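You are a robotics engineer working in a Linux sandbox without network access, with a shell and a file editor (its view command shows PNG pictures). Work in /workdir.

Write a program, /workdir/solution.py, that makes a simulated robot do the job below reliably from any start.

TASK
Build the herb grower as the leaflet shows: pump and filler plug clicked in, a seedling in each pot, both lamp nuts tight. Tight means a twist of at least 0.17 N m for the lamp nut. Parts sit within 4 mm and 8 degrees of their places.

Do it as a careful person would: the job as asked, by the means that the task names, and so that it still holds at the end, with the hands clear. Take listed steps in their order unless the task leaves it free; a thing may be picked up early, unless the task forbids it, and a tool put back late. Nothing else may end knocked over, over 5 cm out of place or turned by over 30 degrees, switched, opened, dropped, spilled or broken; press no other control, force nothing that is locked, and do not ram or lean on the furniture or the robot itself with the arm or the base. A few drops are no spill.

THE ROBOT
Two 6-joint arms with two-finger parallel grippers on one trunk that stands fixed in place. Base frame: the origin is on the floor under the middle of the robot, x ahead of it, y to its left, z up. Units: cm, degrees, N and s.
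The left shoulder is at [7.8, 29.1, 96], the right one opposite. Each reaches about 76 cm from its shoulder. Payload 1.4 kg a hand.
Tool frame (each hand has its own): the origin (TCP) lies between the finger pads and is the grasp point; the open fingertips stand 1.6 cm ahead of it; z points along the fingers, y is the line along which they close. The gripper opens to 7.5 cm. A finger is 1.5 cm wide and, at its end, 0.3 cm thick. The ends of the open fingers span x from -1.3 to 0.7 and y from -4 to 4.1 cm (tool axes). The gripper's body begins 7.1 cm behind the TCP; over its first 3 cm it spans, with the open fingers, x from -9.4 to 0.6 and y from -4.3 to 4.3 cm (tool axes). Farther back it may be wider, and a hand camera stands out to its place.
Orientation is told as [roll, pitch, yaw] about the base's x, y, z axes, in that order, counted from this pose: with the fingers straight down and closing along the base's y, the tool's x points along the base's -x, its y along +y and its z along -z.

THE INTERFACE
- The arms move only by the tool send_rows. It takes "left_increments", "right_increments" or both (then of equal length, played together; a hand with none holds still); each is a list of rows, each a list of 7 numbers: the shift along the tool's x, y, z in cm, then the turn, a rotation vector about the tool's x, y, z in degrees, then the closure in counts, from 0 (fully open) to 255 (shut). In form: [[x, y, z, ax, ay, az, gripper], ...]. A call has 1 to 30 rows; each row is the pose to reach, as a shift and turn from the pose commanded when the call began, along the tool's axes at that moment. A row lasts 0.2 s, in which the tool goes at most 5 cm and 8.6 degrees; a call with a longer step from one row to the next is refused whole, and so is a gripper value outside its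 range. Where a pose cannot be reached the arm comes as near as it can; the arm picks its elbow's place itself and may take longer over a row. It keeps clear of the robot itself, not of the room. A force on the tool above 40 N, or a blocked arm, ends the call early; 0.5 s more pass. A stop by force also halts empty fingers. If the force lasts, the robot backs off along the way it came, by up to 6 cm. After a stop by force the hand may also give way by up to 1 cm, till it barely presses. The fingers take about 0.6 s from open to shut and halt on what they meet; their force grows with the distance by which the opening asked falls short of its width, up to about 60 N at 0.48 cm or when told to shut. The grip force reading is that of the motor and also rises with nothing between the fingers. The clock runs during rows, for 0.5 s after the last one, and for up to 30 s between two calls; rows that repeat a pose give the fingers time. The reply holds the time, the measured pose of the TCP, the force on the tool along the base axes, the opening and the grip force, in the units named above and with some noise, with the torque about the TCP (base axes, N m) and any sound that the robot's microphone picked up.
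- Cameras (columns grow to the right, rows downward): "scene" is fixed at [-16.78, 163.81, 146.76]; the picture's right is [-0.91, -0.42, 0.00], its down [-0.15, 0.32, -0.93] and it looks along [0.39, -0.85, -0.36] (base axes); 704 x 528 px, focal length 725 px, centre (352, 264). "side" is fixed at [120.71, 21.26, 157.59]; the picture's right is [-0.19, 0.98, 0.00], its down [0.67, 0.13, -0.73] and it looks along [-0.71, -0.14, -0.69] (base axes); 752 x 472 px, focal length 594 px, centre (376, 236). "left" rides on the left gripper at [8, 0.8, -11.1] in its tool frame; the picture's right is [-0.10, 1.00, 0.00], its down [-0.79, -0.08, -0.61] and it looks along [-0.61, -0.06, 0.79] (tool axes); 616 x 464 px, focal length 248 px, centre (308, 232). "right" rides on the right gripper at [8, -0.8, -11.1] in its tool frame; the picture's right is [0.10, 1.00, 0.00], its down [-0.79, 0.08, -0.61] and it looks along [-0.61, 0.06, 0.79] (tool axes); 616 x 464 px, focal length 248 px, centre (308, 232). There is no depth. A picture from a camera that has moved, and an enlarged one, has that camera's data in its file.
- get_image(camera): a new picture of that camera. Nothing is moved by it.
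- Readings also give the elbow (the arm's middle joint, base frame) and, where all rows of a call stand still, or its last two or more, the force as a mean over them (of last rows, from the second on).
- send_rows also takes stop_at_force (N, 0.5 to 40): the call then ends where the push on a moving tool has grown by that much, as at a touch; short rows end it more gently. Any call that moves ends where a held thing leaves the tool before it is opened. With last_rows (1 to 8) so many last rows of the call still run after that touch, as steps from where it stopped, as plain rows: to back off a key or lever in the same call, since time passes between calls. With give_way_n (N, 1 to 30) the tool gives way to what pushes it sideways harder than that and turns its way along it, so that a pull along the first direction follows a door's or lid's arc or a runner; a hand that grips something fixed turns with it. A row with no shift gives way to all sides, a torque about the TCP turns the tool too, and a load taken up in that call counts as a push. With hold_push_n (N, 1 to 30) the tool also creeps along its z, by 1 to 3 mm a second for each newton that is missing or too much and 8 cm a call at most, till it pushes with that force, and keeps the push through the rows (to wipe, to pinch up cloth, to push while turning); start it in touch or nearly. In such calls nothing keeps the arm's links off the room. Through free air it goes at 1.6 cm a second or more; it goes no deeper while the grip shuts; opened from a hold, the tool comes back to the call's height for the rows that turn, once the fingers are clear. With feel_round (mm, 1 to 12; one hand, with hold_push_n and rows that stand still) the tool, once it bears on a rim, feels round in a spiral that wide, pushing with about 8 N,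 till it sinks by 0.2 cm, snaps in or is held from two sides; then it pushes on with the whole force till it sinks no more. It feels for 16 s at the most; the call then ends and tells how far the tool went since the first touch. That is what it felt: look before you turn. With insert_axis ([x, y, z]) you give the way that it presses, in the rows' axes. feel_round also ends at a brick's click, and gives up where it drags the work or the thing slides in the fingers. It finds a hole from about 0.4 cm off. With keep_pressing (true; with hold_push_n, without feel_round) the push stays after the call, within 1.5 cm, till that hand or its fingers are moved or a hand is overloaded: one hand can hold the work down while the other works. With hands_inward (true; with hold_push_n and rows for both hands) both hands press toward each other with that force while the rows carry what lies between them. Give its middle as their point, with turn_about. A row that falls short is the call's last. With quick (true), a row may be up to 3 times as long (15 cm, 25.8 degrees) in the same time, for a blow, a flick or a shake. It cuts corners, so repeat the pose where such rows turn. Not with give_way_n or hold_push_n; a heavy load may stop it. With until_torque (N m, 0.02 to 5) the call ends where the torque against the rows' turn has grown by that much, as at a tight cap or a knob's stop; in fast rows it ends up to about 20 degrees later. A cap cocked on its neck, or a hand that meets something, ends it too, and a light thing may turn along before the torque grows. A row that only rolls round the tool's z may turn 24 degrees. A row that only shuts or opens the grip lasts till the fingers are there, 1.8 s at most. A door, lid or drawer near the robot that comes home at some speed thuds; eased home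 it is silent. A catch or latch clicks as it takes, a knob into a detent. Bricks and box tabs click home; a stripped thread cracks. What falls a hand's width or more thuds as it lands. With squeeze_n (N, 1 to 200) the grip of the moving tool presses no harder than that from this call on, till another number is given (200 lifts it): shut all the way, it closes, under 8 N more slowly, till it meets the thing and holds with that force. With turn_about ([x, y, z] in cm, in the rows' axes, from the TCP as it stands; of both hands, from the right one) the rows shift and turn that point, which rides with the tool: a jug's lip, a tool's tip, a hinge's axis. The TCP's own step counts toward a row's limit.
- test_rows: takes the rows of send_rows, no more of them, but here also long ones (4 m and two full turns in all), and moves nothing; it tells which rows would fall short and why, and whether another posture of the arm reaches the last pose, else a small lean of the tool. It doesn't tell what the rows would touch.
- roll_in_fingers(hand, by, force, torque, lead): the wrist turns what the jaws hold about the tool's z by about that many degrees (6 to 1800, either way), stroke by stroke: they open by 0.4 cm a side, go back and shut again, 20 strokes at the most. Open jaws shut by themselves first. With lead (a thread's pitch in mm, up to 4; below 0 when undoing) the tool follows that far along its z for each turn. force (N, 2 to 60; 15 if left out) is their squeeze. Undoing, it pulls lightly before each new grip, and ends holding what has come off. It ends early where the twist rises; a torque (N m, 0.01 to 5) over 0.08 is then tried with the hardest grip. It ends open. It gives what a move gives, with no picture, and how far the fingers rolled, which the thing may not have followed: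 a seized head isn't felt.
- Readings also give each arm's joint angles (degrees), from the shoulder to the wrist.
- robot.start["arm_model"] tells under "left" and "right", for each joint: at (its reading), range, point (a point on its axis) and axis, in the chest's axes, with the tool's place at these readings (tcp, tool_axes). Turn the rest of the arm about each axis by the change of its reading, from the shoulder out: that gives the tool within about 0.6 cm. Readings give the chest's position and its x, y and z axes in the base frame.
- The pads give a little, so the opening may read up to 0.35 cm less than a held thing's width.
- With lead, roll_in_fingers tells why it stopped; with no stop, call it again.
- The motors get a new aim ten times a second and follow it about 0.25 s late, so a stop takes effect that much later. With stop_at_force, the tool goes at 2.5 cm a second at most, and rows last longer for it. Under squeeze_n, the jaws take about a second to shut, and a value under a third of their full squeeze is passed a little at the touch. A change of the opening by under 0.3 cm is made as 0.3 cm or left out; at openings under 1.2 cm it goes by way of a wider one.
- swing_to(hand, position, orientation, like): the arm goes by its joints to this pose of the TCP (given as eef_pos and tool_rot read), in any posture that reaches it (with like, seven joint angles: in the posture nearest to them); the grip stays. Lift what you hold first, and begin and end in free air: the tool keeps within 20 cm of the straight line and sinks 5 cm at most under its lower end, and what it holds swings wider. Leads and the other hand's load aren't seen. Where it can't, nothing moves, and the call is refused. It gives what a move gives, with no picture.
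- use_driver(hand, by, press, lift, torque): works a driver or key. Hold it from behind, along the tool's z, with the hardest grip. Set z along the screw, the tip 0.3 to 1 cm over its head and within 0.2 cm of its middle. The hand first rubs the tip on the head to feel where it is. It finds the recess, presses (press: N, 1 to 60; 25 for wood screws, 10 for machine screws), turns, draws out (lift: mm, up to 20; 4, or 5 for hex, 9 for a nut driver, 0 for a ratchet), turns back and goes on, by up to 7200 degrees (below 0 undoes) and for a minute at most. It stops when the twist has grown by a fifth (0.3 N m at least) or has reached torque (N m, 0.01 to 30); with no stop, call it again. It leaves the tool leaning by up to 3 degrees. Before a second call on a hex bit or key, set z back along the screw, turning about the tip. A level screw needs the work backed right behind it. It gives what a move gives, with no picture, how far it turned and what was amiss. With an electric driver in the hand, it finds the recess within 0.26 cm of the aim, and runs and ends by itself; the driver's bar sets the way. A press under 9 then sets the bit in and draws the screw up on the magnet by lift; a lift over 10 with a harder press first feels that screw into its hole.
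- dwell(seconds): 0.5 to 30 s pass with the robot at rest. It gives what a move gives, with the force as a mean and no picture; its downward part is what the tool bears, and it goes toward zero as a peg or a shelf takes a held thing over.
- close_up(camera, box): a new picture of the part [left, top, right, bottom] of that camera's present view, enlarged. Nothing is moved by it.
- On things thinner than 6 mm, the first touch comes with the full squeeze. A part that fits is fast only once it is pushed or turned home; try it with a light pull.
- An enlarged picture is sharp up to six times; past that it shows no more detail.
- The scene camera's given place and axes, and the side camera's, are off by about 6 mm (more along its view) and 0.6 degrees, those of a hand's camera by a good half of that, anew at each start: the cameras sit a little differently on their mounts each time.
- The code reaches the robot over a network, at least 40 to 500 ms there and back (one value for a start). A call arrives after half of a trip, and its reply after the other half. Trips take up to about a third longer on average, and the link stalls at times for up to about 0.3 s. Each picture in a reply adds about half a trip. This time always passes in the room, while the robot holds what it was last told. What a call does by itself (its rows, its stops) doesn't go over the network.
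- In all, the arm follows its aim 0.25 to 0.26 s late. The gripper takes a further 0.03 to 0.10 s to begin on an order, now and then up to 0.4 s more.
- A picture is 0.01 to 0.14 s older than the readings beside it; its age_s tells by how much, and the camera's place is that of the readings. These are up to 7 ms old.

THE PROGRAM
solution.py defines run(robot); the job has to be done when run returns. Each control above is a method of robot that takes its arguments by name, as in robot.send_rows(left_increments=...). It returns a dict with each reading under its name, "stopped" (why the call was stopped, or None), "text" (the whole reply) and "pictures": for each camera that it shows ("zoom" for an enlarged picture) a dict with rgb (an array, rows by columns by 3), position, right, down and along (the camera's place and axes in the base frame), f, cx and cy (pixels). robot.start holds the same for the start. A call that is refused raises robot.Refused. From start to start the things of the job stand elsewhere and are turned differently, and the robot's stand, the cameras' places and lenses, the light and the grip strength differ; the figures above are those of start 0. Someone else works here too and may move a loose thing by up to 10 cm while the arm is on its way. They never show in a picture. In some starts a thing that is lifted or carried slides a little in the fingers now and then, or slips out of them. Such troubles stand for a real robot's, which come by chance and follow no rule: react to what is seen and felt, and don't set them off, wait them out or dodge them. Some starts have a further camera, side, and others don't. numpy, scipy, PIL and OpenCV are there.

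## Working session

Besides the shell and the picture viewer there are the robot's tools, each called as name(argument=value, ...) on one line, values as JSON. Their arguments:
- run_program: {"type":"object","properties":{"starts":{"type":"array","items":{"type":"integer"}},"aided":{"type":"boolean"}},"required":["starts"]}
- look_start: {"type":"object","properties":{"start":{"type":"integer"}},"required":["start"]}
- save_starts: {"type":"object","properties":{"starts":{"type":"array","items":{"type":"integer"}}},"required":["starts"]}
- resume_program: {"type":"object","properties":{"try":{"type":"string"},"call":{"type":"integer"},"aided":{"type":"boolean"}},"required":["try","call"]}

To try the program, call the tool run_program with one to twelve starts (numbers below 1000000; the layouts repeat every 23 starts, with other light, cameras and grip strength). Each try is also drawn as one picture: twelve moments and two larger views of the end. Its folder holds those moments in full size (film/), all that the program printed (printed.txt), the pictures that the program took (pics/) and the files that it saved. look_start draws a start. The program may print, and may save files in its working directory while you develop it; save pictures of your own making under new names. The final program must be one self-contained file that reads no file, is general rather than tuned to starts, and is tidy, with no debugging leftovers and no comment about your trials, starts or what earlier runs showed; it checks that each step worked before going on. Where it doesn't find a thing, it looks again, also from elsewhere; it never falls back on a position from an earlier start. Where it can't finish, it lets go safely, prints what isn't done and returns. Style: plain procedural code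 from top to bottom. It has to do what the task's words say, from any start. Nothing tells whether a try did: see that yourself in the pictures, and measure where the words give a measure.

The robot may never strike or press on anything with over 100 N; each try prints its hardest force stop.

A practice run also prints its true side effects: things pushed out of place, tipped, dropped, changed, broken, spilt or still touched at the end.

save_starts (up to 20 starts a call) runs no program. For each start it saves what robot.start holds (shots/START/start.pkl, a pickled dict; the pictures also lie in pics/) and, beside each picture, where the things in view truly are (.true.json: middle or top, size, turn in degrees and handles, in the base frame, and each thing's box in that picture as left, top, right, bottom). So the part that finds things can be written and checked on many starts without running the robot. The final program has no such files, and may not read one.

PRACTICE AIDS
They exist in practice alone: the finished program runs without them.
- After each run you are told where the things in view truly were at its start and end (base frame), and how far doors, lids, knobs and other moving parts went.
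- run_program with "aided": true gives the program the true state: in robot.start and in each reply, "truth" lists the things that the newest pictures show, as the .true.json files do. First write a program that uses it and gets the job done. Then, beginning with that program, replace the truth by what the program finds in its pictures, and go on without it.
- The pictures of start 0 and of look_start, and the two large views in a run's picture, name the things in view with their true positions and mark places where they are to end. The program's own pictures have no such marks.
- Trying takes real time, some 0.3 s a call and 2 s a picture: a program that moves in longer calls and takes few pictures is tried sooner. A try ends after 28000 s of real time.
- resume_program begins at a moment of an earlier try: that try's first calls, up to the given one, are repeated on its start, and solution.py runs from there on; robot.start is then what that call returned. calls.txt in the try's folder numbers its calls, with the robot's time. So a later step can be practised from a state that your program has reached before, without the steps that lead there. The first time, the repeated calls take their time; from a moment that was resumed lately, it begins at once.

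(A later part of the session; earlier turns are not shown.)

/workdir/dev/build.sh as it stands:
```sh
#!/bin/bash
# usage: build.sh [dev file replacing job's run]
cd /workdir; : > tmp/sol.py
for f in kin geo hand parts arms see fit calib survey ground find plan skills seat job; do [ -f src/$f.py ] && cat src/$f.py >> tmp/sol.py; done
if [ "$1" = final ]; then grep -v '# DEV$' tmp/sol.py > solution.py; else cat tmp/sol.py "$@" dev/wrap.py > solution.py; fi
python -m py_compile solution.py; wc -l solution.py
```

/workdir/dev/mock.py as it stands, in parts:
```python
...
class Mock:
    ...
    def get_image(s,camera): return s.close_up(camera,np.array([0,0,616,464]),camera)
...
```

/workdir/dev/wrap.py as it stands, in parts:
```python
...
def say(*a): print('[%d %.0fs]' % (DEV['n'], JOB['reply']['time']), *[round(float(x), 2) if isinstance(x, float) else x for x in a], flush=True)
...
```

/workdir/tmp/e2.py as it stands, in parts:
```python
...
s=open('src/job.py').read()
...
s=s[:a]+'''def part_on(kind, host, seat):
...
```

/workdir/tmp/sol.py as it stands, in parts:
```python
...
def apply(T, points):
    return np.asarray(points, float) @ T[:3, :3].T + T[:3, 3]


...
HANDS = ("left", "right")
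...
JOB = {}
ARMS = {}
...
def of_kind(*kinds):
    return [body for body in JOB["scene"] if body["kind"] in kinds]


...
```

```bash
cd /workdir && cat src/plan.py
```

```text
# ---------------------------------------------------------------- keeping clear of things

CHANCE = np.random.default_rng(0)


def world_of(bodies, other_arm):
    return dict(bodies=bodies, skin=np.vstack([apply(body["T"], body["shape"]["skin"]) for body in bodies]), other=other_arm)


def world_for(hand, *but):
    """What an arm has to keep clear of: the scene and the other arm, less its own load and some bodies."""
    bodies = [body for body in JOB["scene"] if all(body is not other for other in (ARMS[hand]["load"], *but))]
    return world_of(bodies, robot_bodies(other_of(hand)))


def other_of(hand):
    return HANDS[hand == "left"]


def carried_by(hand):
    return ARMS[hand]["load"] and (ARMS[hand]["load"], ARMS[hand]["grasp"])


def room_of(movers, world, most=2.5):
    """The least distance from some bodies to a world, told up to `most`."""
    points = np.vstack([apply(body["T"], body["shape"]["skin"]) for body in movers])
    near = world["skin"][np.all((world["skin"] > points.min(0) - most) & (world["skin"] < points.max(0) + most), axis=1)]
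    least = clearances(points, world["bodies"], most).min()
    return min(least, clearances(near, movers, most).min()) if len(near) and least > 0 else least


def room_at(hand, q, width, world, carried=None, most=2.5):
    """How clear of a world an arm is, with a body and its place in the tool's frame if it carries one.

    The fingers, whose shape and place are known best, may come nearer than the rest."""
    arm = arm_bodies(hand, q, width)
    load = [dict(carried[0], T=arm[0]["T"] @ carried[1])] if carried else []
    least = most
    for movers, grace in ((arm[:1] + load, 0), (arm[1:3], JOB["grace"]), (arm[5:], -0.5), (arm[4:5], -0.5)):
        least = min(least, room_of(movers, world, least - grace) + grace)
        if least < 0.4:
            return least
    points = np.vstack([apply(body["T"], body["shape"]["skin"][::3]) for body in arm + load])
    return clearances(points, world["other"], least + 5).min() - 5


def raised(q, by):
    return np.clip(q + [0, -by, 0, 0.7 * by, 0, 0], np.minimum(q, JOINT_LOW + 8), np.maximum(q, JOINT_HIGH - 8))


def route(hand, goal, width):
    """A clear path of joint angles from where an arm is to a goal, where its fingers are to have a width, or None.

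    Branches are grown from both ends till they meet."""
    arm, world = ARMS[hand], world_for(hand)
    ends, widths = [arm["true"], goal], [arm["width"], width]
    places = np.array([chain(hand, q)[0][:3, 3] for q in ends])
    rooms = np.array([room_at(hand, *end, world, carried_by(hand)) for end in zip(ends, widths)])
    nearest = min(9, *map(outreach, ends)) - 1

    def clear(q):
        distances = np.linalg.norm(places - chain(hand, q)[0][:3, 3], axis=1)
        needed = min(2.0, *(np.minimum(rooms, 0.7 * rooms) - 0.1 + 0.15 * distances))
        return outreach(q) > nearest and room_at(hand, q, widths[distances.argmin()], world, carried_by(hand)) > needed

    def free(a, b):
        return all(map(clear, CHANCE.permutation(by_joints(hand, a, b, 1.5, 5))))
    trees = [[[end]] for end in ends]
    for count in range(1, 700):
        tree, other = trees[count % 2], trees[1 - count % 2]
        if count < 8:
            branch = [tree[0][0], raised(tree[0][0], (0, 6, 14, 26)[count // 2])]
        else:
            stem, spread = tree[CHANCE.integers(len(tree), size=2).max()], CHANCE.uniform(2, 14)
            q = raised(stem[-1], spread) + CHANCE.normal(0, spread, 6) * [0.6, 0.6, 1, 1, 1.5, 2]
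            branch = stem + [np.clip(q, np.minimum(stem[-1], JOINT_LOW + 12), np.maximum(stem[-1], JOINT_HIGH - 12))]
        if free(*branch[-2:]):
            tree.append(branch)
            for rest in sorted(other, key=lambda rest: np.linalg.norm(rest[-1] - branch[-1]))[:4]:
                if free(branch[-1], rest[-1]):
                    return shortened(hand, (branch + rest[::-1])[::1 - 2 * (count % 2)], free)
    return None


def shortened(hand, stops, free):
    """The path through some joint angles, leaving out those that it can freely do without."""
    path = []
    while len(stops) > 1:
        skip = next(i for i in range(len(stops) - 1, 0, -1) if i == 1 or free(stops[0], stops[i]))
        path, stops = path + by_joints(hand, stops[0], stops[skip]) + [stops[skip]], stops[skip:]
    return path


def path_through(hand, poses):
    path = [reach(hand, T, 0.5) for T in poses]
    if any(q is None for q in path):
        raise Trouble("a pose is out of the %s arm's reach" % hand)
    return path


def strain(q):
    """A cost for joints that are near the ends of their ranges, endless beyond them."""
    spare = leeway(q)
    cost = 4 * (ramp(spare, np.array([10, 10, 30, 15, 15, 15]), 0) ** 2).sum(-1)
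    return np.where((spare.min(-1) > 3) & (outreach(q) > 7), cost, np.inf)


def viewpoints(hand, point, distance, toward):
    """Joint angles from which a hand's camera has a free view of a point, from as near a direction as may be."""
    arm, world = ARMS[hand], world_for(hand)
    turns = np.array([tool_turn(*angles) for angles in
                      itertools.product(range(-180, 180, 15), range(-40, 61, 10), (-30, -15, 0, 15, 30))])
    poses = np.tile(np.eye(4), (len(turns), 1, 1))
    sight = turns @ unit([-0.3, 0, 1])
    poses[:, :3, :3], poses[:, :3, 3] = turns, point - distance * sight - turns @ arm["mount"][:3, 3]
    q = joints_for(hand, poses)
    cost = strain(q) + 8 * sight @ unit(toward) + np.abs(np.nan_to_num(q) - arm["true"]).max(1) / 150
    for i in np.argsort(cost)[:min(150, np.isfinite(cost).sum())]:
        free = cast(point - distance * sight[i], sight[i:i + 1], world["bodies"] + world["other"])[0][0] > distance - 3.5
        if free and reach(hand, poses[i]) is not None and room_at(hand, q[i], arm["width"], world, carried_by(hand)) > 2:
            yield q[i]


def go(hand, goal, width=None):
    """Take an arm to some joint angles by a clear way. The fingers are given any new width half way there, in free air."""
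    arm = ARMS[hand]
    path = route(hand, goal, width or arm["width"])
    if path is None:
        say('no route', hand)  # DEV
        raise Trouble("no clear way for the %s arm" % hand)
    if width:
        half = len(path) // 2
        follow(hand, path[:half])
        path, arm["counts"] = path[half:], counts_for(width)
    arm["lead"] = np.zeros(6)
    follow(hand, path)
    if max(np.divide(gap(arm["command"], arm["read"]), (0.7, 2))) > 1:
        say('resync', gap(arm["command"], arm["read"]))  # DEV
        anchor(hand)


def park(hand):
    """Take an arm up and to its own side."""
    if abs(ARMS[hand]["true"] - parked(hand)).max() > 5:
        go(hand, parked(hand))


def parked(hand):
    return ARMS[hand].get("post", np.array([35 * SIDE[hand], -15, 100, 60, 0, 0]))


def face_tank(hand):
    """Choose the wrist angles with which a parked arm watches the tank."""
    def cost(q):
        C = chain(hand, q)[0] @ ARMS[hand]["mount"]
        return angle(C[:3, :3] @ [0, -0.5, 1], middle_of(*of_kind("tank")) + 8 * UP - C[:3, 3]) + 0.3 * abs(q[4]) + 0.1 * abs(q[3] - 60)
    wrists = itertools.product(range(0, 81, 8), range(-64, 65, 8), range(-100, 101, 10))
    ARMS[hand]["post"] = min((np.r_[parked(hand)[:3], wrist] for wrist in wrists), key=cost)


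def nearer_hand(point):
    return HANDS[int(point[1] < 0)]


def aim(hand, point, distance, toward=UP):
    """Bring a hand's camera to where it sees a point. Tells whether that could be done."""
    for q in itertools.islice(viewpoints(hand, point, distance, toward), 3):
        with contextlib.suppress(Trouble):
            go(hand, q)
            return True
    return False


# ---------------------------------------------------------------- choosing grasps and the way to a seat

# For each part: its width where it is gripped, the squeeze, the turn about its axis that changes nothing, the depth to
# which it goes into its seat, and the grips: place along its length, height of the fingertips on it and a cost.
WIDTHS = dict(pump=2.78, deck=2.98, plug=2.9, pot=4.58, seedling=2.98, post=1.38, bar=3.8, nut=2.36)
SQUEEZES = dict(pump=200, deck=200, plug=200, pot=10, seedling=1, post=200, bar=200, nut=200)
SYMMETRY = dict(pump=15, deck=180, plug=15, pot=15, seedling=15, post=90, bar=180, nut=15)
DEPTHS = dict(pump=0.6, deck=0.7, plug=0.6, pot=3.2, seedling=4.0, post=3.15, bar=2.2, nut=0.9)
GRIPS = dict(pump=((0, 1.35, 0),), deck=((0, 1.3, 0),), plug=((0, 1.05, 0),), pot=((0, 3.1, 0),), seedling=((0, 3.7, 0),),
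             post=((0, 12.5, 0), (0, 10, 0), (0, 7, 1), (0, 3.5, 2)), nut=((0, 0.2, 0), (-0.45, 0.2, 5), (0.45, 0.2, 5)),
             bar=tuple((x, 0.2, x * x / 12) for x in (0, -3, 3, -6, 6, -9, 9, -13, 13)))
FALLS = dict(pot=0.5, seedling=1.25)
TOPS = dict(pump=3.95, plug=1.8)
PAD = 0.9
TIP = np.array([(-0.7, 0, 0.65), (0.4, 0, 0.65), (0.7, 0, -0.1), (-1.25, 0, -0.1)])


def grasps_of(kind):
    """Tool poses in a part's frame that hold it, and their costs."""
    headings = range(0, 180, 15) if kind == "deck" else (0,)
    tilts = range(-60, 61, 5) if kind in ("deck", "bar") else range(-135, 136, 5)
    grasps, costs = [], []
    for (x, tips, cost), heading, tilt in itertools.product(GRIPS[kind], headings, tilts):
        R = tool_turn(heading, tilt)
        if kind == "post":
            x = np.sign(tilt) * (0.42 - (np.sign(tilt) * TIP @ R[0]).max())
        grasps.append(pose([x, 0, tips - (TIP @ R[2]).min()], R) @ pose([0, 0, -PAD]))
        costs.append(cost)
    return np.array(grasps), np.array(costs)


def spins_of(kind):
    return np.array([pose(R=turn([0, 0, a])) for a in range(0, 360, SYMMETRY[kind])])


def awkwardness(hand, tools):
    """A cost for tool poses that are strained, tilted or far off; endless where out of reach or in the table."""
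    lowest = np.min([tools[..., 2, :] @ np.r_[corner, 1] for corner in PALM_CORNERS], axis=0)
    far = ramp(np.linalg.norm(tools[..., :2, 3] - ARM_BASE[hand][:2], axis=-1), 45, 80)
    return np.where(lowest > JOB["table"] + 0.5, strain(joints_for(hand, tools)) + 5 * far + 3 * (1 + tools[..., 2, 2]), np.inf)


def over(hand, T, rise):
    """The tool pose from which to come down on a pose: straight above it, or drawn in where that is out of reach."""
    inward = unit((ARM_BASE[hand] - T[:3, 3]) * [1, 1, 0])
    poses = (shifted(T, rise * (UP + slant * inward)) for slant in (0, 0.15, 0.3))
    return next((above for above in poses if reach(hand, above) is not None), None)


def hover(hand, T, rise, width=None):
    """Bring a hand over a pose, by a clear way."""
    above = over(hand, T, rise)
    if above is None:
        raise Trouble("a pose is out of the %s arm's reach" % hand)
    go(hand, joints_for(hand, above), width)


def crowding(hand, T, rise, width, world):
    """A cost for how near the hand comes to things on its way down to a pose; endless where it can't get there."""
    above = over(hand, T, rise)
    rooms = []
    for share in (0, 1, 0.15, 0.35, 0.55, 0.78):
        q = None if above is None else reach(hand, between(T, above, share), 2)
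        rooms.append(0 if q is None else room_at(hand, q, width, world, most=1.3 + (share == 1)))
        if rooms[-1] < 0.5 + 0.3 * (share == 1):
            return np.inf
    stretch = ramp(leeway(joints_for(hand, above))[2], 22, 6)
    return 6 * (1.3 - min(rooms[1:])) + 2 * (1.3 - rooms[0]) + 3 * (2.3 - rooms[1]) + 6 * stretch


def free_rests(body, count=200, tipped=0):
    """Poses in which a part could be put down for a while, on the mat or the table, well clear of edges and all else.

    They may be tipped by up to an angle, so that the part touches down with one edge."""
    kind, mat = body["kind"], of_kind("mat")[0]
    rests = []
    tilts = [tilt for tilt in RESTS[kind] if tilt not in (45, 180)]
    for _ in range(60 * count):
        place = apply(mat["T"], CHANCE.uniform(-1, 1, 3) * [58, 22, 0] + JOB["table"] * UP)
        floor = "mat" if clearances(place[None], [mat])[0] < 0 else "table"
        tilt = CHANCE.choice(tilts + tilts[-1:]) + CHANCE.uniform(-tipped, tipped)
        T = resting(kind, *place[:2], JOB[floor], tilt, CHANCE.uniform(0, 360))["T"]
        points = apply(T, body["shape"]["skin"])
        rim = cv2.convexHull(np.float32([apply(one["T"], one["shape"]["points"])[:, :2] for one in of_kind(floor)]))
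        inside = all(cv2.pointPolygonTest(rim, point[:2], True) > (1 if floor == "mat" else 4) for point in points[::3])
        others = [one for one in JOB["scene"] if one is not body and one["kind"] not in ("table", floor)]
        if inside and clearances(points, others, 1.6).min() > 1.5:
            rests.append(T)
            if len(rests) == count:
                break
    return rests


def plan_moves(body, seat, rests, start=None):
    """The cheapest way to get a part to its seat, by way of any of the rests, as (hand, tool pose, next rest) for the
    first move, with the cost of them all. The next rest is None if it goes straight there. Gives None if there is no way."""
    kind = body["kind"]
    grasps, costs = grasps_of(kind)
    stations = np.array([body["T"] if start is None else start, shifted(seat, FALLS.get(kind, 0) * UP)] + rests)
    tools = stations[:, None, None] @ spins_of(kind) @ grasps[:, None]
    table = np.stack([awkwardness(hand, tools) for hand in HANDS], 1) + costs[:, None]
    for h, hand in enumerate(HANDS):
        table[1, h] += 10 * JOB["tries"][hand] + 30 * ramp(leeway(joints_for(hand, tools[1]))[..., 2], 24, 8)
    if kind == "nut" and seat[2, 3] > JOB["table"] + 10:
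        table[1, :, grasps[:, 2, :3] @ tool_turn(0, 45)[2] < 0.99] = np.inf
    tools = np.broadcast_to(tools[:, None], (*table.shape, 4, 4))
    checked, feared, worlds = np.zeros(table.shape, bool), 0, {}
    for count in range(3000):
        if count % 20 == 0:
            feared += 0.5
            table[~checked] += 0.5
            best = table.min(3).reshape(len(stations), -1)
        totals, trail = np.r_[0, np.full(len(stations) - 1, np.inf)], []
        for _ in range(4):
            holding = totals[:, None] + best
            arriving = holding.min(0) + best + 12
            totals = arriving.min(1)
            trail.append((totals[1], holding.argmin(0), arriving.argmin(1)))
        moves = int(np.argmin([total for total, _, _ in trail]))
        if np.isinf(trail[moves][0]):
            return None
        used, station = [], 1
        for _, sources, holds in trail[moves::-1]:
            used += [(station, holds[station]), (sources[holds[station]], holds[station])]
            station = used[-1][0]
        entries = [(n, *divmod(hold, len(grasps))) for n, hold in used]
        entries = [(*entry, table[entry].argmin()) for entry in entries]
        doubtful = sorted(entry for entry in entries if not checked[entry])
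        if not doubtful:
            if start is None and rests: print('   plan',kind,round(trail[moves][0],1),checked.sum(),*['\n      %s %s %s tilt %d th %d c%.1f %s'%(HANDS[e[1]][0],e[0],stations[e[0]][:3,3],angle(stations[e[0]][:3,2],UP),np.degrees(np.arctan2(-grasps[e[2]][2,0],-grasps[e[2]][2,2])),table[e],joints_for(HANDS[e[1]],tools[e]).round()) for e in entries[::-1]])  # DEV
            return HANDS[entries[-1][1]], tools[entries[-1]], stations[entries[-2][0]] if moves else None, trail[moves][0]
        n, h, k, _ = entry = doubtful[0]
        if (n, h) not in worlds:
            worlds[n, h] = world_with(HANDS[h], body, stations[n])
        table[entry] += crowding(HANDS[h], tools[entry], rise_of(kind, n == 1), opening_for(kind, n == 1), worlds[n, h]) - feared
        checked[entry], best[n, h * len(grasps) + k] = True, table[n, h, k].min()
    return None


def rise_of(kind, seated):
    return (6.5 if kind == "pump" else DEPTHS[kind] + 2) if seated else 5


def opening_for(kind, seated):
    return WIDTHS[kind] + (0.8 if seated else 1.5)


def world_with(hand, body, T):
    """The world as it would be with a part elsewhere and the other arm parked."""
    bodies = [dict(other, T=T) if other is body else other for other in JOB["scene"]]
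    return world_of(bodies, arm_bodies(other_of(hand), parked(other_of(hand)), 7.5))
```

```bash
cd /workdir && cat dev/wrap.py; sed -n '/^# -* taking and putting/,$p' src/skills.py; dev/build.sh
```

```text
import pickle, time, sys, os, traceback
np.set_printoptions(precision=2, suppress=True, linewidth=200)
DEV = dict(log=[], n=0, t0=time.time())
def _strip(r):
    return {**{k: v for k, v in r.items() if k != 'arm_model'}, 'pictures': {c: {k: v for k, v in p.items() if k != 'rgb'} for c, p in r['pictures'].items()}}
class _Proxy:
    def __init__(s, robot): s.r = robot; s.start = robot.start; s.Refused = robot.Refused
    def __getattr__(s, name):
        def f(**kw):
            try: r = getattr(s.r, name)(**kw)
            except s.Refused as e:
                print('REFUSED', name, e); raise
            DEV['n'] += 1; pickle.dump((name, kw, _strip(r)), DEV['log']); DEV['log'].flush()
            if r.get('truth'): DEV['truth'] = r['truth']
            if r.get('stopped'): print('    STOP', r['stopped'])
            extra = [l for l in r['text'].split('\n') if not l.startswith(('stopped', 'time', 'left_', 'right_', 'chest', 'taken', 'left joints', 'right joints', 'truth'))]
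            if any(extra) and name == 'send_rows': print('    #%d' % DEV['n'], ' | '.join(extra)[:260])
            return r
        return f
def say(*a): print('[%d %.0fs]' % (DEV['n'], JOB['reply']['time']), *[round(float(x), 2) if isinstance(x, float) else x for x in a], flush=True)
def keep(tag=''):
    if not DEV.get('replay'): pickle.dump(({k: v for k, v in JOB.items() if k not in ('robot', 'reply', 'views')}, ARMS), open('state_%d.pkl' % DEV['n'], 'wb'))
    say('kept', tag)
def restore(robot, run, n):
    import glob
    J, A = pickle.load(open('/workdir/runs/%s/state_%d.pkl' % (run, n), 'rb'))
    JOB.clear(); JOB.update(J, robot=robot); ARMS.update(A); note(robot.start); DEV['n'] = n; JOB.setdefault('grace', 0.4); JOB.setdefault('tries', dict.fromkeys(HANDS, 0)); JOB['lost'] = {k: v for k, v in JOB['lost'].items() if isinstance(v, dict)}
    for b in of_kind(*COUNTS): b['shape'] = SHAPES[b['kind']]
    for l in JOB['lenses'].values(): l['gain'] = np.float32(l['gain'])
    for b in of_kind('tank', 'pump', 'plug', 'nut'):
        if b.get('done') or b['kind'] == 'tank': b['fast'] = True
    for a in ARMS.values(): a.setdefault('aim', a['T']); a.setdefault('lead', np.zeros(6))
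def shot(views, lines, tag=''):
    ims = []
    for v in views:
        im = np.uint8(255 * np.clip((v['smooth'] * v['gain'])[..., ::-1] / 255, 0, 1) ** 0.7).copy()
        for l in lines:
            if l['view'] is v:
                for q, g in zip(project(v, apply(l['body']['T'], l['local']))[0], l['off'] < 2): cv2.circle(im, (int(q[0] * 16), int(q[1] * 16)), 14, (255, 255, 0) if g else (0, 0, 255), -1, cv2.LINE_AA, 4)
        im = cv2.resize(im, (616, 464)); cv2.putText(im, '%d %s %s' % (DEV['n'], v['camera'], tag), (4, 20), 0, 0.7, (0, 255, 255), 2); ims.append(im)
    if ims: cv2.imwrite('f%04d.jpg' % DEV['n'], np.hstack(ims))
NAMES = {'grower tank': 'tank', 'pot deck': 'deck', 'grow pot': 'pot', 'seedling plug': 'seedling', 'lamp post': 'post', 'lamp bar': 'bar', 'water pump': 'pump', 'filler plug': 'plug', 'lamp nut': 'nut'}
def dump_route(hand, goal):
    pickle.dump(({k: v for k, v in JOB.items() if k not in ('robot', 'reply')}, ARMS, hand, goal), open('route_%d.pkl' % DEV['n'], 'wb'))
def resumed(robot):
    if 'RESUME' in globals(): restore(robot, *RESUME); globals().update(begin=lambda r: 0, get_to_know=lambda: 0)
def final_truth():
    if DEV.get('truth'):
        for c in HANDS:
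            take(c)
            for t in DEV['truth']: DEV.setdefault('all', {})[t['name'], tuple(t['centre'])] = t
        T = [t for t in DEV['all'].values() if t['name'] == 'grower tank'][0]; F = inv(pose(np.array(T['centre']) - 3 * UP, turn(T['yaw'] * UP)))
        print('FINAL', *['%s %s %s |' % (NAMES.get(t['name']), apply(F, t['centre']).round(1), t['tilt']) for k, t in sorted(DEV['all'].items())])
def truly(b, truth=None):
    c = middle_of(b); L = [t for t in truth or DEV.get('truth') or [] if NAMES.get(t['name']) == b['kind']]
    if not L: return ''
    t = min(L, key=lambda t: np.linalg.norm(c - t['centre']))
    return 'err %s tilt %.1f/%s' % (c - t['centre'], angle(b['T'][:3, 2], UP), t['tilt'])
_print = print
def print(*a, **k):
    k.pop('flush', 0)
    if 'out' not in DEV: DEV['out'] = open('log.txt', 'w')
    _print(*a, file=DEV['out'], flush=True, **k)
_run = run
def run(robot):
    DEV.update(log=open('calls.pkl', 'wb'), n=0, t0=time.time(), truth=robot.start.get('truth'))
    pickle.dump(robot.start, DEV['log'])
    try: _run(_Proxy(robot))
    except Exception: print(traceback.format_exc()); _print(traceback.format_exc()[-700:])
    finally:
        _print('real %.0f s, cpu %.0f s, %d MB' % (time.time() - DEV['t0'], time.process_time(), __import__('resource').getrusage(0).ru_maxrss / 1024))
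# ---------------------------------------------------------------- taking and putting

# How far a load may be from where it is believed to be in the fingers, along and about the tool's axes.
FIRM_HOLD, LOOSE_HOLD = (0.12, 0.06, 0.12, 1, 2, 1), (0.6, 0.06, 0.6, 1.5, 12, 1.5)


def pick(hand, body, T):
    arm, kind = ARMS[hand], body["kind"]
    hold = inv(body["T"]) @ T
    park(other_of(hand))
    hover(hand, T, 5, opening_for(kind, False))
    sight(hand, body)
    if max(np.divide(gap(T, body["T"] @ hold), (0.4, 4))) > 1 and \
            crowding(hand, body["T"] @ hold, 5, opening_for(kind, False), world_for(hand)) == np.inf:
        raise Trouble("the %s lies otherwise than it seemed to" % kind)
    T = body["T"] @ hold
    home_in(hand, pose(0.6 * T[:3, 3] + 0.4 * arm["T"][:3, 3], T[:3, :3]), 0.2)
    home_in(hand, T, 0.1, 3)
    shut_on(hand, kind)
    if not grips(hand, kind):
        set_fingers(hand, opening_for(kind, False))
        lose(body)
        raise Trouble("the fingers missed the %s" % kind)
    off = pose(-PAD * UP) @ inv(arm["T"]) @ T @ pose(PAD * UP)
    grasp = pose(PAD * UP + off[:3, 3] * [1, 0, 1], turn(turn_of(off) * [0, 1, 0])) @ pose(-PAD * UP) @ inv(hold)
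    arm.update(load=body, grasp=grasp, taken=grasp, sources=[body["T"]] if body["square"] else [])
    lift(hand, 5)


def carry(hand, station, seated):
    """Bring a load over a place, turned as suits the arm best. Gives that turn."""
    arm, kind = ARMS[hand], ARMS[hand]["load"]["kind"]
    world, rise = world_with(hand, arm["load"], station), rise_of(kind, seated)
    tools = station @ spins_of(kind) @ inv(arm["grasp"])
    costs = [cost + (cost < np.inf and crowding(hand, shifted(T, 0.4 * UP), rise - 0.4, opening_for(kind, seated) - 0.3, world))
             for T, cost in zip(tools, awkwardness(hand, tools))]
    if min(costs) == np.inf:
        raise Trouble("the %s can't be put there as it is held" % kind)
    best = np.argmin(costs + CHANCE.uniform(0, 4 * JOB["attempt"], len(costs)))
    hover(hand, tools[best], rise)
    return spins_of(kind)[best]


def offer(hand, station, host=None):
    """Bring a load over a place, told in the frame of its host if it has one, and look at it there.

    Gives the place, turned as the load is."""
    arm = ARMS[hand]
    for _ in range(3):
        place = host["T"] @ station if host else station
        spin, before = carry(hand, place, bool(host)), arm["grasp"]
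        measure(hand, np.vstack([corners_of(arm["load"]), place[:3, 3] + 3 * UP]), host)
        if max(np.divide(gap(inv(before), inv(arm["grasp"])), (0.4, 5))) < 1:
            break
    return station @ spin


def let_go(hand, rise, seated):
    arm = ARMS[hand]
    kind, arm["load"] = arm["load"]["kind"], None
    set_fingers(hand, opening_for(kind, seated))
    lift(hand, rise)


def set_down(hand, rest):
    arm, body = ARMS[hand], ARMS[hand]["load"]
    rest = offer(hand, rest)
    T = rest @ inv(arm["grasp"])
    home_in(hand, shifted(T, 0.8 * UP), 0.15)
    glide(hand, shifted(T, -0.1 * UP), 0.4)
    let_go(hand, 5, False)
    body.update(T=rest, square=True)
    sight(hand, body)


def set_down_anywhere(hand):
    """Put a load down at the nearest free place that the hand can get to, else where it came from, else with one edge first."""
    arm, body = ARMS[hand], ARMS[hand]["load"]
    kind = body["kind"]

    def cost(rest):
        return awkwardness(hand, rest @ spins_of(kind) @ inv(arm["grasp"])).min() + math.dist(rest[:3, 3], arm["T"][:3, 3]) / 8
    for rest in (rest for tipped in (0, 20, 45) for rest in sorted(free_rests(body, 80, tipped), key=cost)[:15] + arm["sources"]):
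        with contextlib.suppress(Trouble):
            set_down(hand, rest)
        if not (arm["load"] and grips(hand, kind)):
            break
    if arm["load"]:
        raise Trouble("the %s can't be put down" % kind)


def put_aside(body, away_from):
    for rest in free_rests(body, 60):
        plan = clearances(rest[None, :3, 3], away_from + grower(), 10)[0] > 9 and rest[2, 2] > 0.9 and plan_moves(body, rest, [])
        if plan and plan[3] < 25:
            pick(plan[0], body, plan[1])
            set_down(plan[0], rest)
            return


def clear_site(tank):
    """Move aside each nut that would be hard to get at once the lamp stands."""
    lamp = [dict(kind="lamp", shape=SHAPES[kind], T=tank["T"] @ pose([x, 0, height]))
            for kind, _, places, height, _ in STEPS if kind in ("post", "bar") for x in places]
    for nut in of_kind("nut"):
        now = plan_moves(nut, nut["T"], [])
        JOB["scene"] += lamp
        then = plan_moves(nut, nut["T"], [])
        del JOB["scene"][-len(lamp):]
        say('site', middle_of(nut), now and now[3], then and then[3])  # DEV
        if now and (not then or then[3] > max(now[3] + 8, 30)):
            put_aside(nut, [dict(tank, T=shifted(tank["T"], 10 * unit(tank["T"][:3, 3] * [1, 1, 0])))])


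# ---------------------------------------------------------------- fetching parts, also those that lie awkwardly

# Tool poses that put the shut fingertips on the origin.
HOOKS = np.array([pose(R=tool_turn(*angles)) @ pose(-1.55 * UP)
                  for angles in itertools.product(range(-120, 121, 15), range(0, 51, 10), range(-50, 51, 10))])


def drag(hand, behind, beyond):
    """Lower the shut fingers behind a part and move them across, taking it along."""
    home_in(hand, shifted(behind, 1.4 * UP), 0.2, 1)
    home_in(hand, behind, 0.2, 2)
    glide(hand, shifted(beyond, np.clip(glide(hand, beyond, 0.7)[:3], -1.2, 1.2) * [1, 1, 0.5]))
    say('pulled', miss_of(hand, beyond), ARMS[hand]["force"])  # DEV
    glide(hand, between(beyond, behind, 0.2))
    lift(hand, 4)


def nudge(body):
    """Push a part a little way toward free room on the table, so that it comes to lie otherwise."""
    middle, plans = middle_of(body), []
    middle[2] = max(middle[2], JOB["mat"] + 0.55)
    floors = ("table", "mat") if corners_of(body)[:, 2].min() > JOB["mat"] - 0.4 else ("table",)
    others = [other for other in JOB["scene"] if other is not body and other["kind"] not in floors]
    for way in (turn(heading * UP)[0] for heading in range(0, 360, 30)):
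        back = ((corners_of(body) - middle) @ way).min()
        room = clearances(corners_of(body) + 2.5 * way, others, 4).min()
        if room > 0.3 and clearances(np.r_[(middle + 10 * way)[:2], JOB["table"]][None], of_kind("table"))[0] < 0.1:
            tools = np.array([pose(middle + (back + by) * way) @ HOOKS for by in (-1.4, 1.6)])
            for hand in HANDS:
                cost = awkwardness(hand, tools).sum(0) + 20 * (HOOKS[:, :3, 2] @ way) ** 2 + CHANCE.uniform(0, 10) - 3 * room
                plans += [(cost[i], hand, tools[:, i]) for i in np.argsort(cost)[:6]]
    for cost, hand, tools in sorted(plans, key=lambda plan: plan[0]):
        world = world_with(hand, body, shifted(body["T"], -10 * UP))
        if cost < np.inf and sum(crowding(hand, tool, 4, 0, world) for tool in tools) < np.inf:
            say('nudge', hand, cost, tools[:, :3, 3].ravel(), tools[0, :3, 2])  # DEV
            park(other_of(hand))
            hover(hand, tools[0], 4, 0.2)
            drag(hand, *tools)
            return


def plan_draw(bar, seat):
    """How best to hook the shut fingers behind the bar and draw it nearer: the hand, its two poses and the bar's last one."""
    others = world_of([body for body in JOB["scene"] if body["kind"] not in ("table", "mat", "bar", "nut")], [])
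    T, plans = bar["T"], []
    far = np.sign(T[:2, 1] @ T[:2, 3])
    for x in (-14.5, 0, 14.5):
        for pull in range(2, 11):
            way = -far * pull
            drawn = T @ (about(np.array([-0.6 * x, 0, 0]), np.degrees(way / (1.6 * x)) * UP) if x else pose([0, way, 0]))
            if room_of([dict(bar, T=drawn)], others) < 0.2:
                break
            plan = plan_moves(bar, seat, [], drawn)
            tools = np.array([pose(apply(T, [x, far * y, 0.55])) @ HOOKS for y in (3.3, 2.7 - pull)])
            for hand in HANDS:
                cost = awkwardness(hand, tools).sum(0) + 20 * (HOOKS[:, :3, 2] @ T[:3, 1]) ** 2
                plans += [((plan[3] if plan else 70) + cost[i] / 2 - 2 * pull, hand, tools[:, i], drawn) for i in np.argsort(cost)[:6]]
    for cost, hand, tools, drawn in sorted(plans, key=lambda plan: plan[0]):
        world = world_with(hand, bar, shifted(T, -2 * UP))
        if cost < np.inf and sum(crowding(hand, tool, 4, 0, world) for tool in tools) < np.inf:
            print('   draw', round(cost, 1), hand, tools[:, :3, 3].ravel(), tools[0, :3, 2], turn_of(drawn @ inv(T)), joints_for(hand, tools[0]).round())  # DEV
            return hand, *tools, drawn
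    return None


def draw_bar(bar, hand, behind, near, drawn):
    swept = [dict(bar, T=between(bar["T"], drawn, share)) for share in (0.3, 0.7, 1)]
    for nut in of_kind("nut"):
        if clearances(middle_of(nut)[None], swept, 5)[0] < 4:
            put_aside(nut, swept)
    park(other_of(hand))
    hover(hand, behind, 4, 0.2)
    before = bar["T"]
    sight(hand, bar)
    if max(np.divide(gap(before, bar["T"]), (0.5, 2))) > 1:
        return
    drag(hand, behind, near)
    bar["T"] = drawn
    refit([take(hand)], [alone(bar, 1.5, 1.5, 0.03, 0.1, 0.1, 6)], (2.5, 1.5, 0.8, 0.4, 0.2))


def draw_tank(tank):
    """Slide the grower toward the robot by its sockets, one after the other, to make room behind it."""
    far = np.sign(tank["T"][:2, 1] @ tank["T"][:2, 3])
    others = world_of([body for body in JOB["scene"] if "seat" not in body and body["kind"] not in ("table", "mat")], [])
    goals = (tank["T"] @ pose([x, -far * y, 0]) for y in (4, 2.5) for x in (0, 2.5, -2.5, 5, -5))
    goal = next((goal for goal in goals if room_of([dict(tank, T=goal)], others) > 0.4), None)
    if goal is None:
        raise Trouble("there is no room to get at the bar")
    for socket in np.outer(SOCKETS, [1.03, 0, 0]) + 4 * UP:
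        holds = [pose(socket, tool_turn(*angles)) @ pose(-PAD * UP)
                 for angles in itertools.product((0, 180), range(-60, 61, 10), (0, -12, 12))]
        ways = [(awkwardness(hand, goal @ hold) + crowding(hand, tank["T"] @ hold, 4, 4.5, world), hand, hold)
                for hand in HANDS for world in [world_with(hand, tank, tank["T"])] for hold in holds]
        cost, hand, hold = min(ways, key=lambda way: way[0])
        if cost == np.inf:
            continue
        park(other_of(hand))
        hover(hand, tank["T"] @ hold, 4, 4.5)
        track_grower(look([hand], corners_of(tank), 3))
        home_in(hand, tank["T"] @ hold, 0.2)
        set_fingers(hand, 3.3)
        glide(hand, shifted(goal @ hold, np.clip(glide(hand, goal @ hold, 0.5)[:3], -1.2, 1.2) * [1, 1, 0]), 0.5)
        say('slid', hand, hold[:3, 2], miss_of(hand, goal @ hold), ARMS[hand]["force"])  # DEV
        glide(hand, ARMS[hand]["T"])
        set_fingers(hand, 4.5)
        lift(hand, 4)
        find_grower(tank)


def bring(kind, seat):
    """Get a loose part into a hand so that it can be put on a seat, by way of other places if need be. Gives the hand."""
    for _ in range(9):
        loose = sorted((body for body in of_kind(kind) if "seat" not in body), key=lambda body: math.dist(middle_of(body), seat[:3, 3]))
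        plans = [(*plan, body) for body in loose for plan in [plan_moves(body, seat, [])] if plan]
        for count, body in enumerate(loose * 2):
            if all(plan[3] > (100 if kind == "bar" else 48 if count else 32) for plan in plans):
                plans += [(*plan, body) for plan in [plan_moves(body, seat, free_rests(body))] if plan]
        if plans:
            hand, T, rest, cost, body = min(plans, key=lambda plan: plan[3])
            say('take', kind, hand, cost, middle_of(body), 'tilt %d' % angle(body["T"][:3, 2], UP), 'tool', T[:3, 2], 'rest', rest is not None and rest[:3, 3])  # DEV
            pick(hand, body, T)
            if rest is None:
                return hand
            set_down(hand, rest)
        elif kind == "bar" and loose[0]["square"]:
            draw = plan_draw(loose[0], seat)
            if draw:
                draw_bar(loose[0], *draw)
            else:
                draw_tank(*of_kind("tank"))
                raise Trouble("the tank stood too near the bar")
        elif JOB["grace"] < 0.75:
            JOB["grace"] += 0.1
        elif loose:
            if JOB["attempt"]:
                nudge(loose[0])
            lose(loose[0])
            break
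    raise Trouble("no way was found to get the %s to its seat" % kind)
2647 solution.py
```

```bash
cd /workdir && sed -n '/^# -* moving an arm/,$p' src/arms.py; ls runs/065_start137/pics | grep png | sed -n '20,60p' | tr '\n' ' '; sed -n '55,100p' runs/065_start137/calls.txt | tr '\n' ';'
```

```text
# ---------------------------------------------------------------- moving an arm

def counts_for(width):
    return int(np.clip(round((7.5 - width) * 34.3), 0, 255))


def commands_for(hand, path):
    """The poses to command for a path of true joint angles."""
    arm = ARMS[hand]
    commands = []
    for before, q in zip([arm["true"]] + path, path):
        arm["way"] = np.clip(arm["way"] + (q - before) / 0.4, -1, 1)
        commands.append(chain(hand, readings_for(hand, q, arm["way"]))[0])
    arm["aim"] = chain(hand, path[-1])[0]
    return commands


def in_steps(start, poses, length=4.8, degrees=8.4):
    """The poses, with more between them wherever a step would be longer than allowed."""
    steps = []
    for A, B in zip([start] + poses, poses):
        count = max(1, math.ceil(max(np.divide(gap(A, B), (length, degrees)))))
        steps += [between(A, B, (i + 1) / count) for i in range(count)]
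    return steps


def send(commands, **options):
    """Play commanded poses for one hand or both."""
    most = 25 if options.get("quick") else 8.4
    commands = {hand: in_steps(ARMS[hand]["command"], poses, 4.8, most) for hand, poses in commands.items()}
    count = max(map(len, commands.values()))
    for first in range(0, count, 30):
        rows = {}
        for hand, poses in commands.items():
            arm = ARMS[hand]
            batch = [poses[min(i, len(poses) - 1)] for i in range(first, min(first + 30, count))]
            steps = [inv(arm["command"]) @ T for T in batch]
            rows[hand + "_increments"] = [[*D[:3, 3].tolist(), *turn_of(D).tolist(), arm["counts"]] for D in steps]
            arm["command"] = batch[-1]
        reply = ask("send_rows", **rows, **options)
        if reply["stopped"] or "out of reach" in reply["text"]:
            for hand in commands:
                anchor(hand)
            raise Trouble(reply["stopped"] or "an arm fell short of its aim")


def anchor(hand):
    """Command an arm to stand where it is, so that its commanded pose is known again."""
    arm, reply = ARMS[hand], JOB["reply"]
    arm.update(command=arm["read"], aim=arm["T"], lead=np.zeros(6))
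    with contextlib.suppress(JOB["robot"].Refused):
        ask("swing_to", hand=hand, position=reply[hand + "_eef_pos"], orientation=reply[hand + "_tool_rot"],
            like=reply[hand + "_joint angles"])


def follow(hand, path, **options):
    send({hand: commands_for(hand, path)}, **options)


def by_joints(hand, a, b, length=3.5, degrees=7.0):
    """A path that turns all joints evenly from one set of angles to another."""
    poses = [chain(hand, a + (b - a) * s)[0] for s in np.linspace(0, 1, 5)]
    count = max(1, math.ceil(4 * np.max([np.divide(gap(A, B), (length, degrees)) for A, B in zip(poses, poses[1:])])))
    return [a + (b - a) * (i + 1) / count for i in range(count)]
028_right.png 030_left.png 031_right.png 034_left.png 035_right.png 037_left.png 038_right.png 041_left.png 042_right.png 044_left.png 045_right.png 048_left.png 049_right.png 051_left.png 052_right.png 057_left.png 060_left.png 062_left.png 065_left.png 067_left.png 070_left.png 072_left.png 074_left.png 080_right.png 082_right.png 084_right.png 087_right.png 089_right.png 091_right.png 095_zoom.png 096_zoom.png 100_zoom.png 112_zoom.png 113_zoom.png 116_left.png 118_left.png 120_left.png 122_left.png 125_left.png 127_left.png 129_left.png 55 98.2 s send_rows;56 98.5 s get_image;57 100.8 s send_rows;58 101.0 s get_image;59 103.3 s send_rows;60 103.6 s get_image;61 105.9 s send_rows;62 106.2 s get_image;63 112.8 s send_rows;64 119.2 s send_rows;65 119.5 s get_image;66 121.8 s send_rows;67 122.1 s get_image;68 124.4 s send_rows;69 124.7 s get_image;70 127.0 s send_rows;71 127.3 s get_image;72 129.6 s send_rows;73 129.8 s get_image;74 132.1 s send_rows;75 132.4 s get_image;76 165.3 s send_rows;77 169.1 s send_rows;78 169.4 s close_up;79 169.8 s close_up;80 181.7 s send_rows;81 183.8 s send_rows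;82 184.1 s close_up;83 185.7 s send_rows;84 187.2 s send_rows;85 188.1 s send_rows;86 189.3 s send_rows;87 190.3 s send_rows;88 192.0 s send_rows;89 193.0 s swing_to;90 194.8 s dwell;91 196.0 s send_rows;92 197.0 s send_rows;93 197.2 s close_up;94 197.7 s close_up;95 202.8 s send_rows;96 203.1 s get_image;97 205.4 s send_rows;98 205.6 s get_image;99 208.8 s send_rows;100 209.1 s get_image;
```

```bash
cd /workdir && cat > dev/y9.py <<'E'

_recover0 = recover
def recover():
    for h in HANDS: say('at', h, ARMS[h]['T'][:3, 3], ARMS[h]['T'][:3, 2], ARMS[h]['width'])
    say('table', apply(of_kind('table')[0]['T'], of_kind('table')[0]['shape']['points']))
    for i in range(6):
        r = JOB['robot'].get_image(camera='left')
        say([ (t['name'], t['centre'], t['tilt']) for t in r.get('truth', []) if 'pump' in t['name']])
    raise SystemExit
E
dev/build.sh dev/y9.py; ls runs/065_start137/pics | grep -E "^(09|10|11).*png" | tr '\n' ' '; python - <<'E'
import cv2,numpy as np
ims=[cv2.resize(cv2.imread('/workdir/runs/065_start137/pics/%s.png'%n),(520,390)) for n in ('095_zoom','096_zoom','100_zoom','112_zoom','116_left','118_left')]
cv2.imwrite('/workdir/tmp/v137.png',np.vstack([np.hstack(ims[:3]),np.hstack(ims[3:])]))
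E
```

```text
2656 solution.py
091_right.png 095_zoom.png 096_zoom.png 100_zoom.png 112_zoom.png 113_zoom.png 116_left.png 118_left.png 
```

View /workdir/tmp/v137.png

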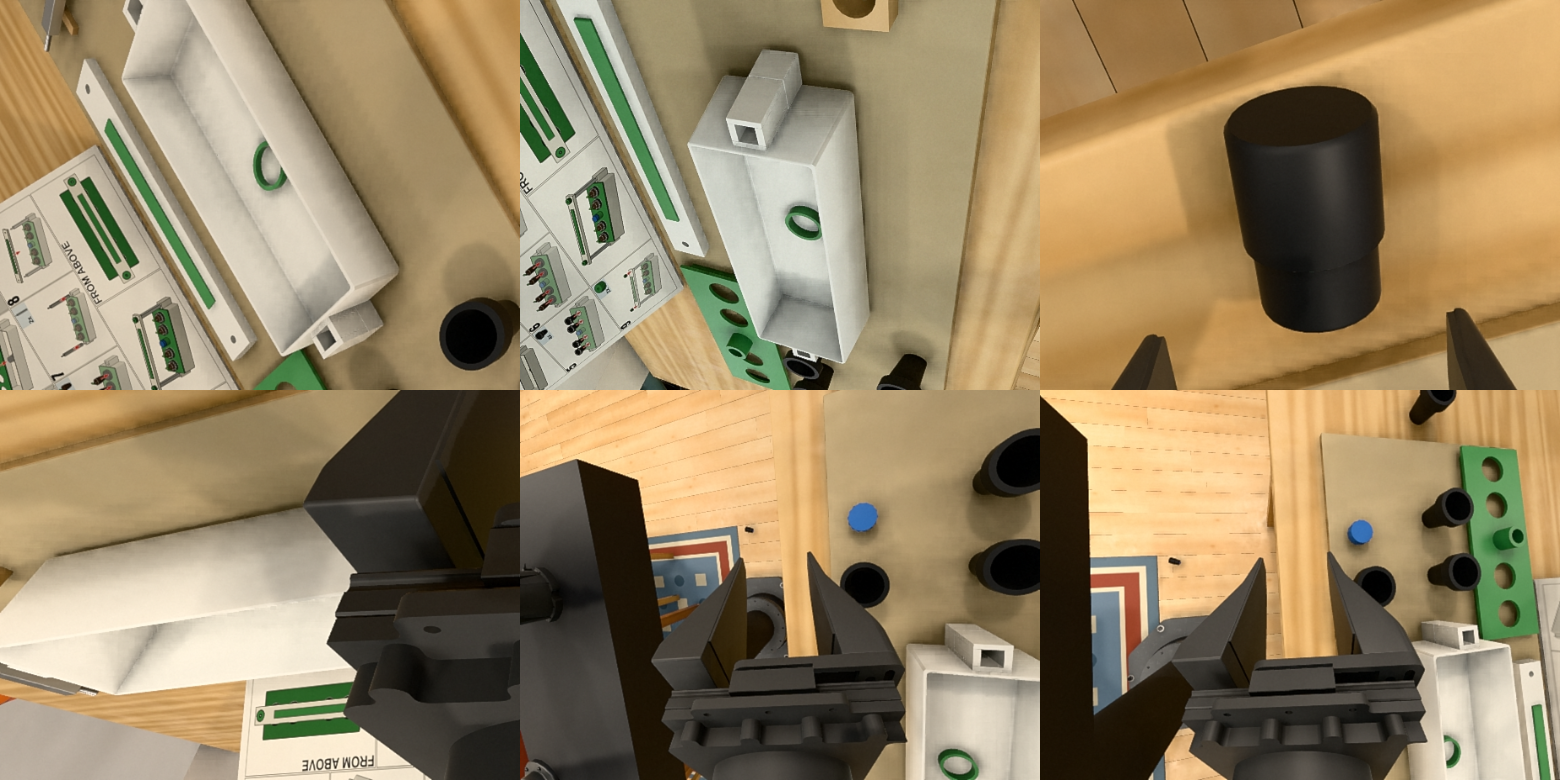

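run_program(starts=[137], aided=true)

```text
start 137: the program ran to its end; ended at 340 s after 179 calls; force stops 0; side effects: none; picture: runs/066_start137/film.png
truly, at the start (base frame, cm): grower tank middle [52.0, 7.5, 77.9], turned -90.0 degrees; pot deck middle [64.5, 34.5, 76.4], turned -90.0 degrees; grow pot middle [54.5, 53.9, 76.1], turned 82.0 degrees; seedling plug middle [42.2, -39.4, 77.3], turned 179.0 degrees; grow pot middle [54.0, 38.0, 77.0], turned -90.0 degrees; seedling plug middle [58.3, -33.4, 78.2], turned -72.0 degrees; grow pot middle [54.0, 30.0, 77.0], turned -90.0 degrees; seedling plug middle [62.4, -40.2, 77.3], turned -97.0 degrees; grow pot middle [42.4, 28.9, 77.0], turned -61.0 degrees; seedling plug middle [34.0, -29.7, 75.5], turned 92.0 degrees; lamp post middle [60.6, -22.5, 76.4], turned -90.0 degrees; lamp post middle [60.6, -29.0, 76.4], turned -90.0 degrees; lamp bar middle [66.8, 0.0, 75.7], turned -90.0 degrees; water pump middle [35.0, 38.0, 75.3], turned -100.0 degrees; filler plug middle [42.6, 35.8, 75.8], turned -82.0 degrees; lamp nut middle [56.6, -18.0, 75.5], turned -13.0 degrees
truly, at the end (base frame, cm): grower tank middle [52.0, 7.5, 77.9], turned -90.0 degrees; pot deck middle [51.9, 6.7, 81.9], turned -90.0 degrees; grow pot middle [54.5, 53.9, 76.1], turned 82.0 degrees; seedling plug middle [42.2, -39.4, 77.3], turned 179.0 degrees; grow pot middle [54.0, 38.0, 77.0], turned -90.0 degrees; seedling plug middle [58.3, -33.4, 78.2], turned -72.0 degrees; grow pot middle [54.0, 30.0, 77.0], turned -90.0 degrees; seedling plug middle [62.4, -40.2, 77.3], turned -97.0 degrees; grow pot middle [42.4, 28.9, 77.0], turned -61.0 degrees; seedling plug middle [34.0, -29.7, 75.5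], turned 92.0 degrees; lamp post middle [60.6, -22.5, 76.4], turned -90.0 degrees; lamp post middle [60.6, -29.0, 76.4], turned -90.0 degrees; lamp bar middle [66.8, 0.0, 75.7], turned -90.0 degrees; water pump middle [52.0, 7.5, 77.9], turned 110.0 degrees; filler plug middle [42.6, 35.8, 75.8], turned -82.0 degrees; lamp nut middle [56.6, -18.0, 75.5], turned -13.0 degrees
real 392 s, cpu 116 s, 304 MB
```

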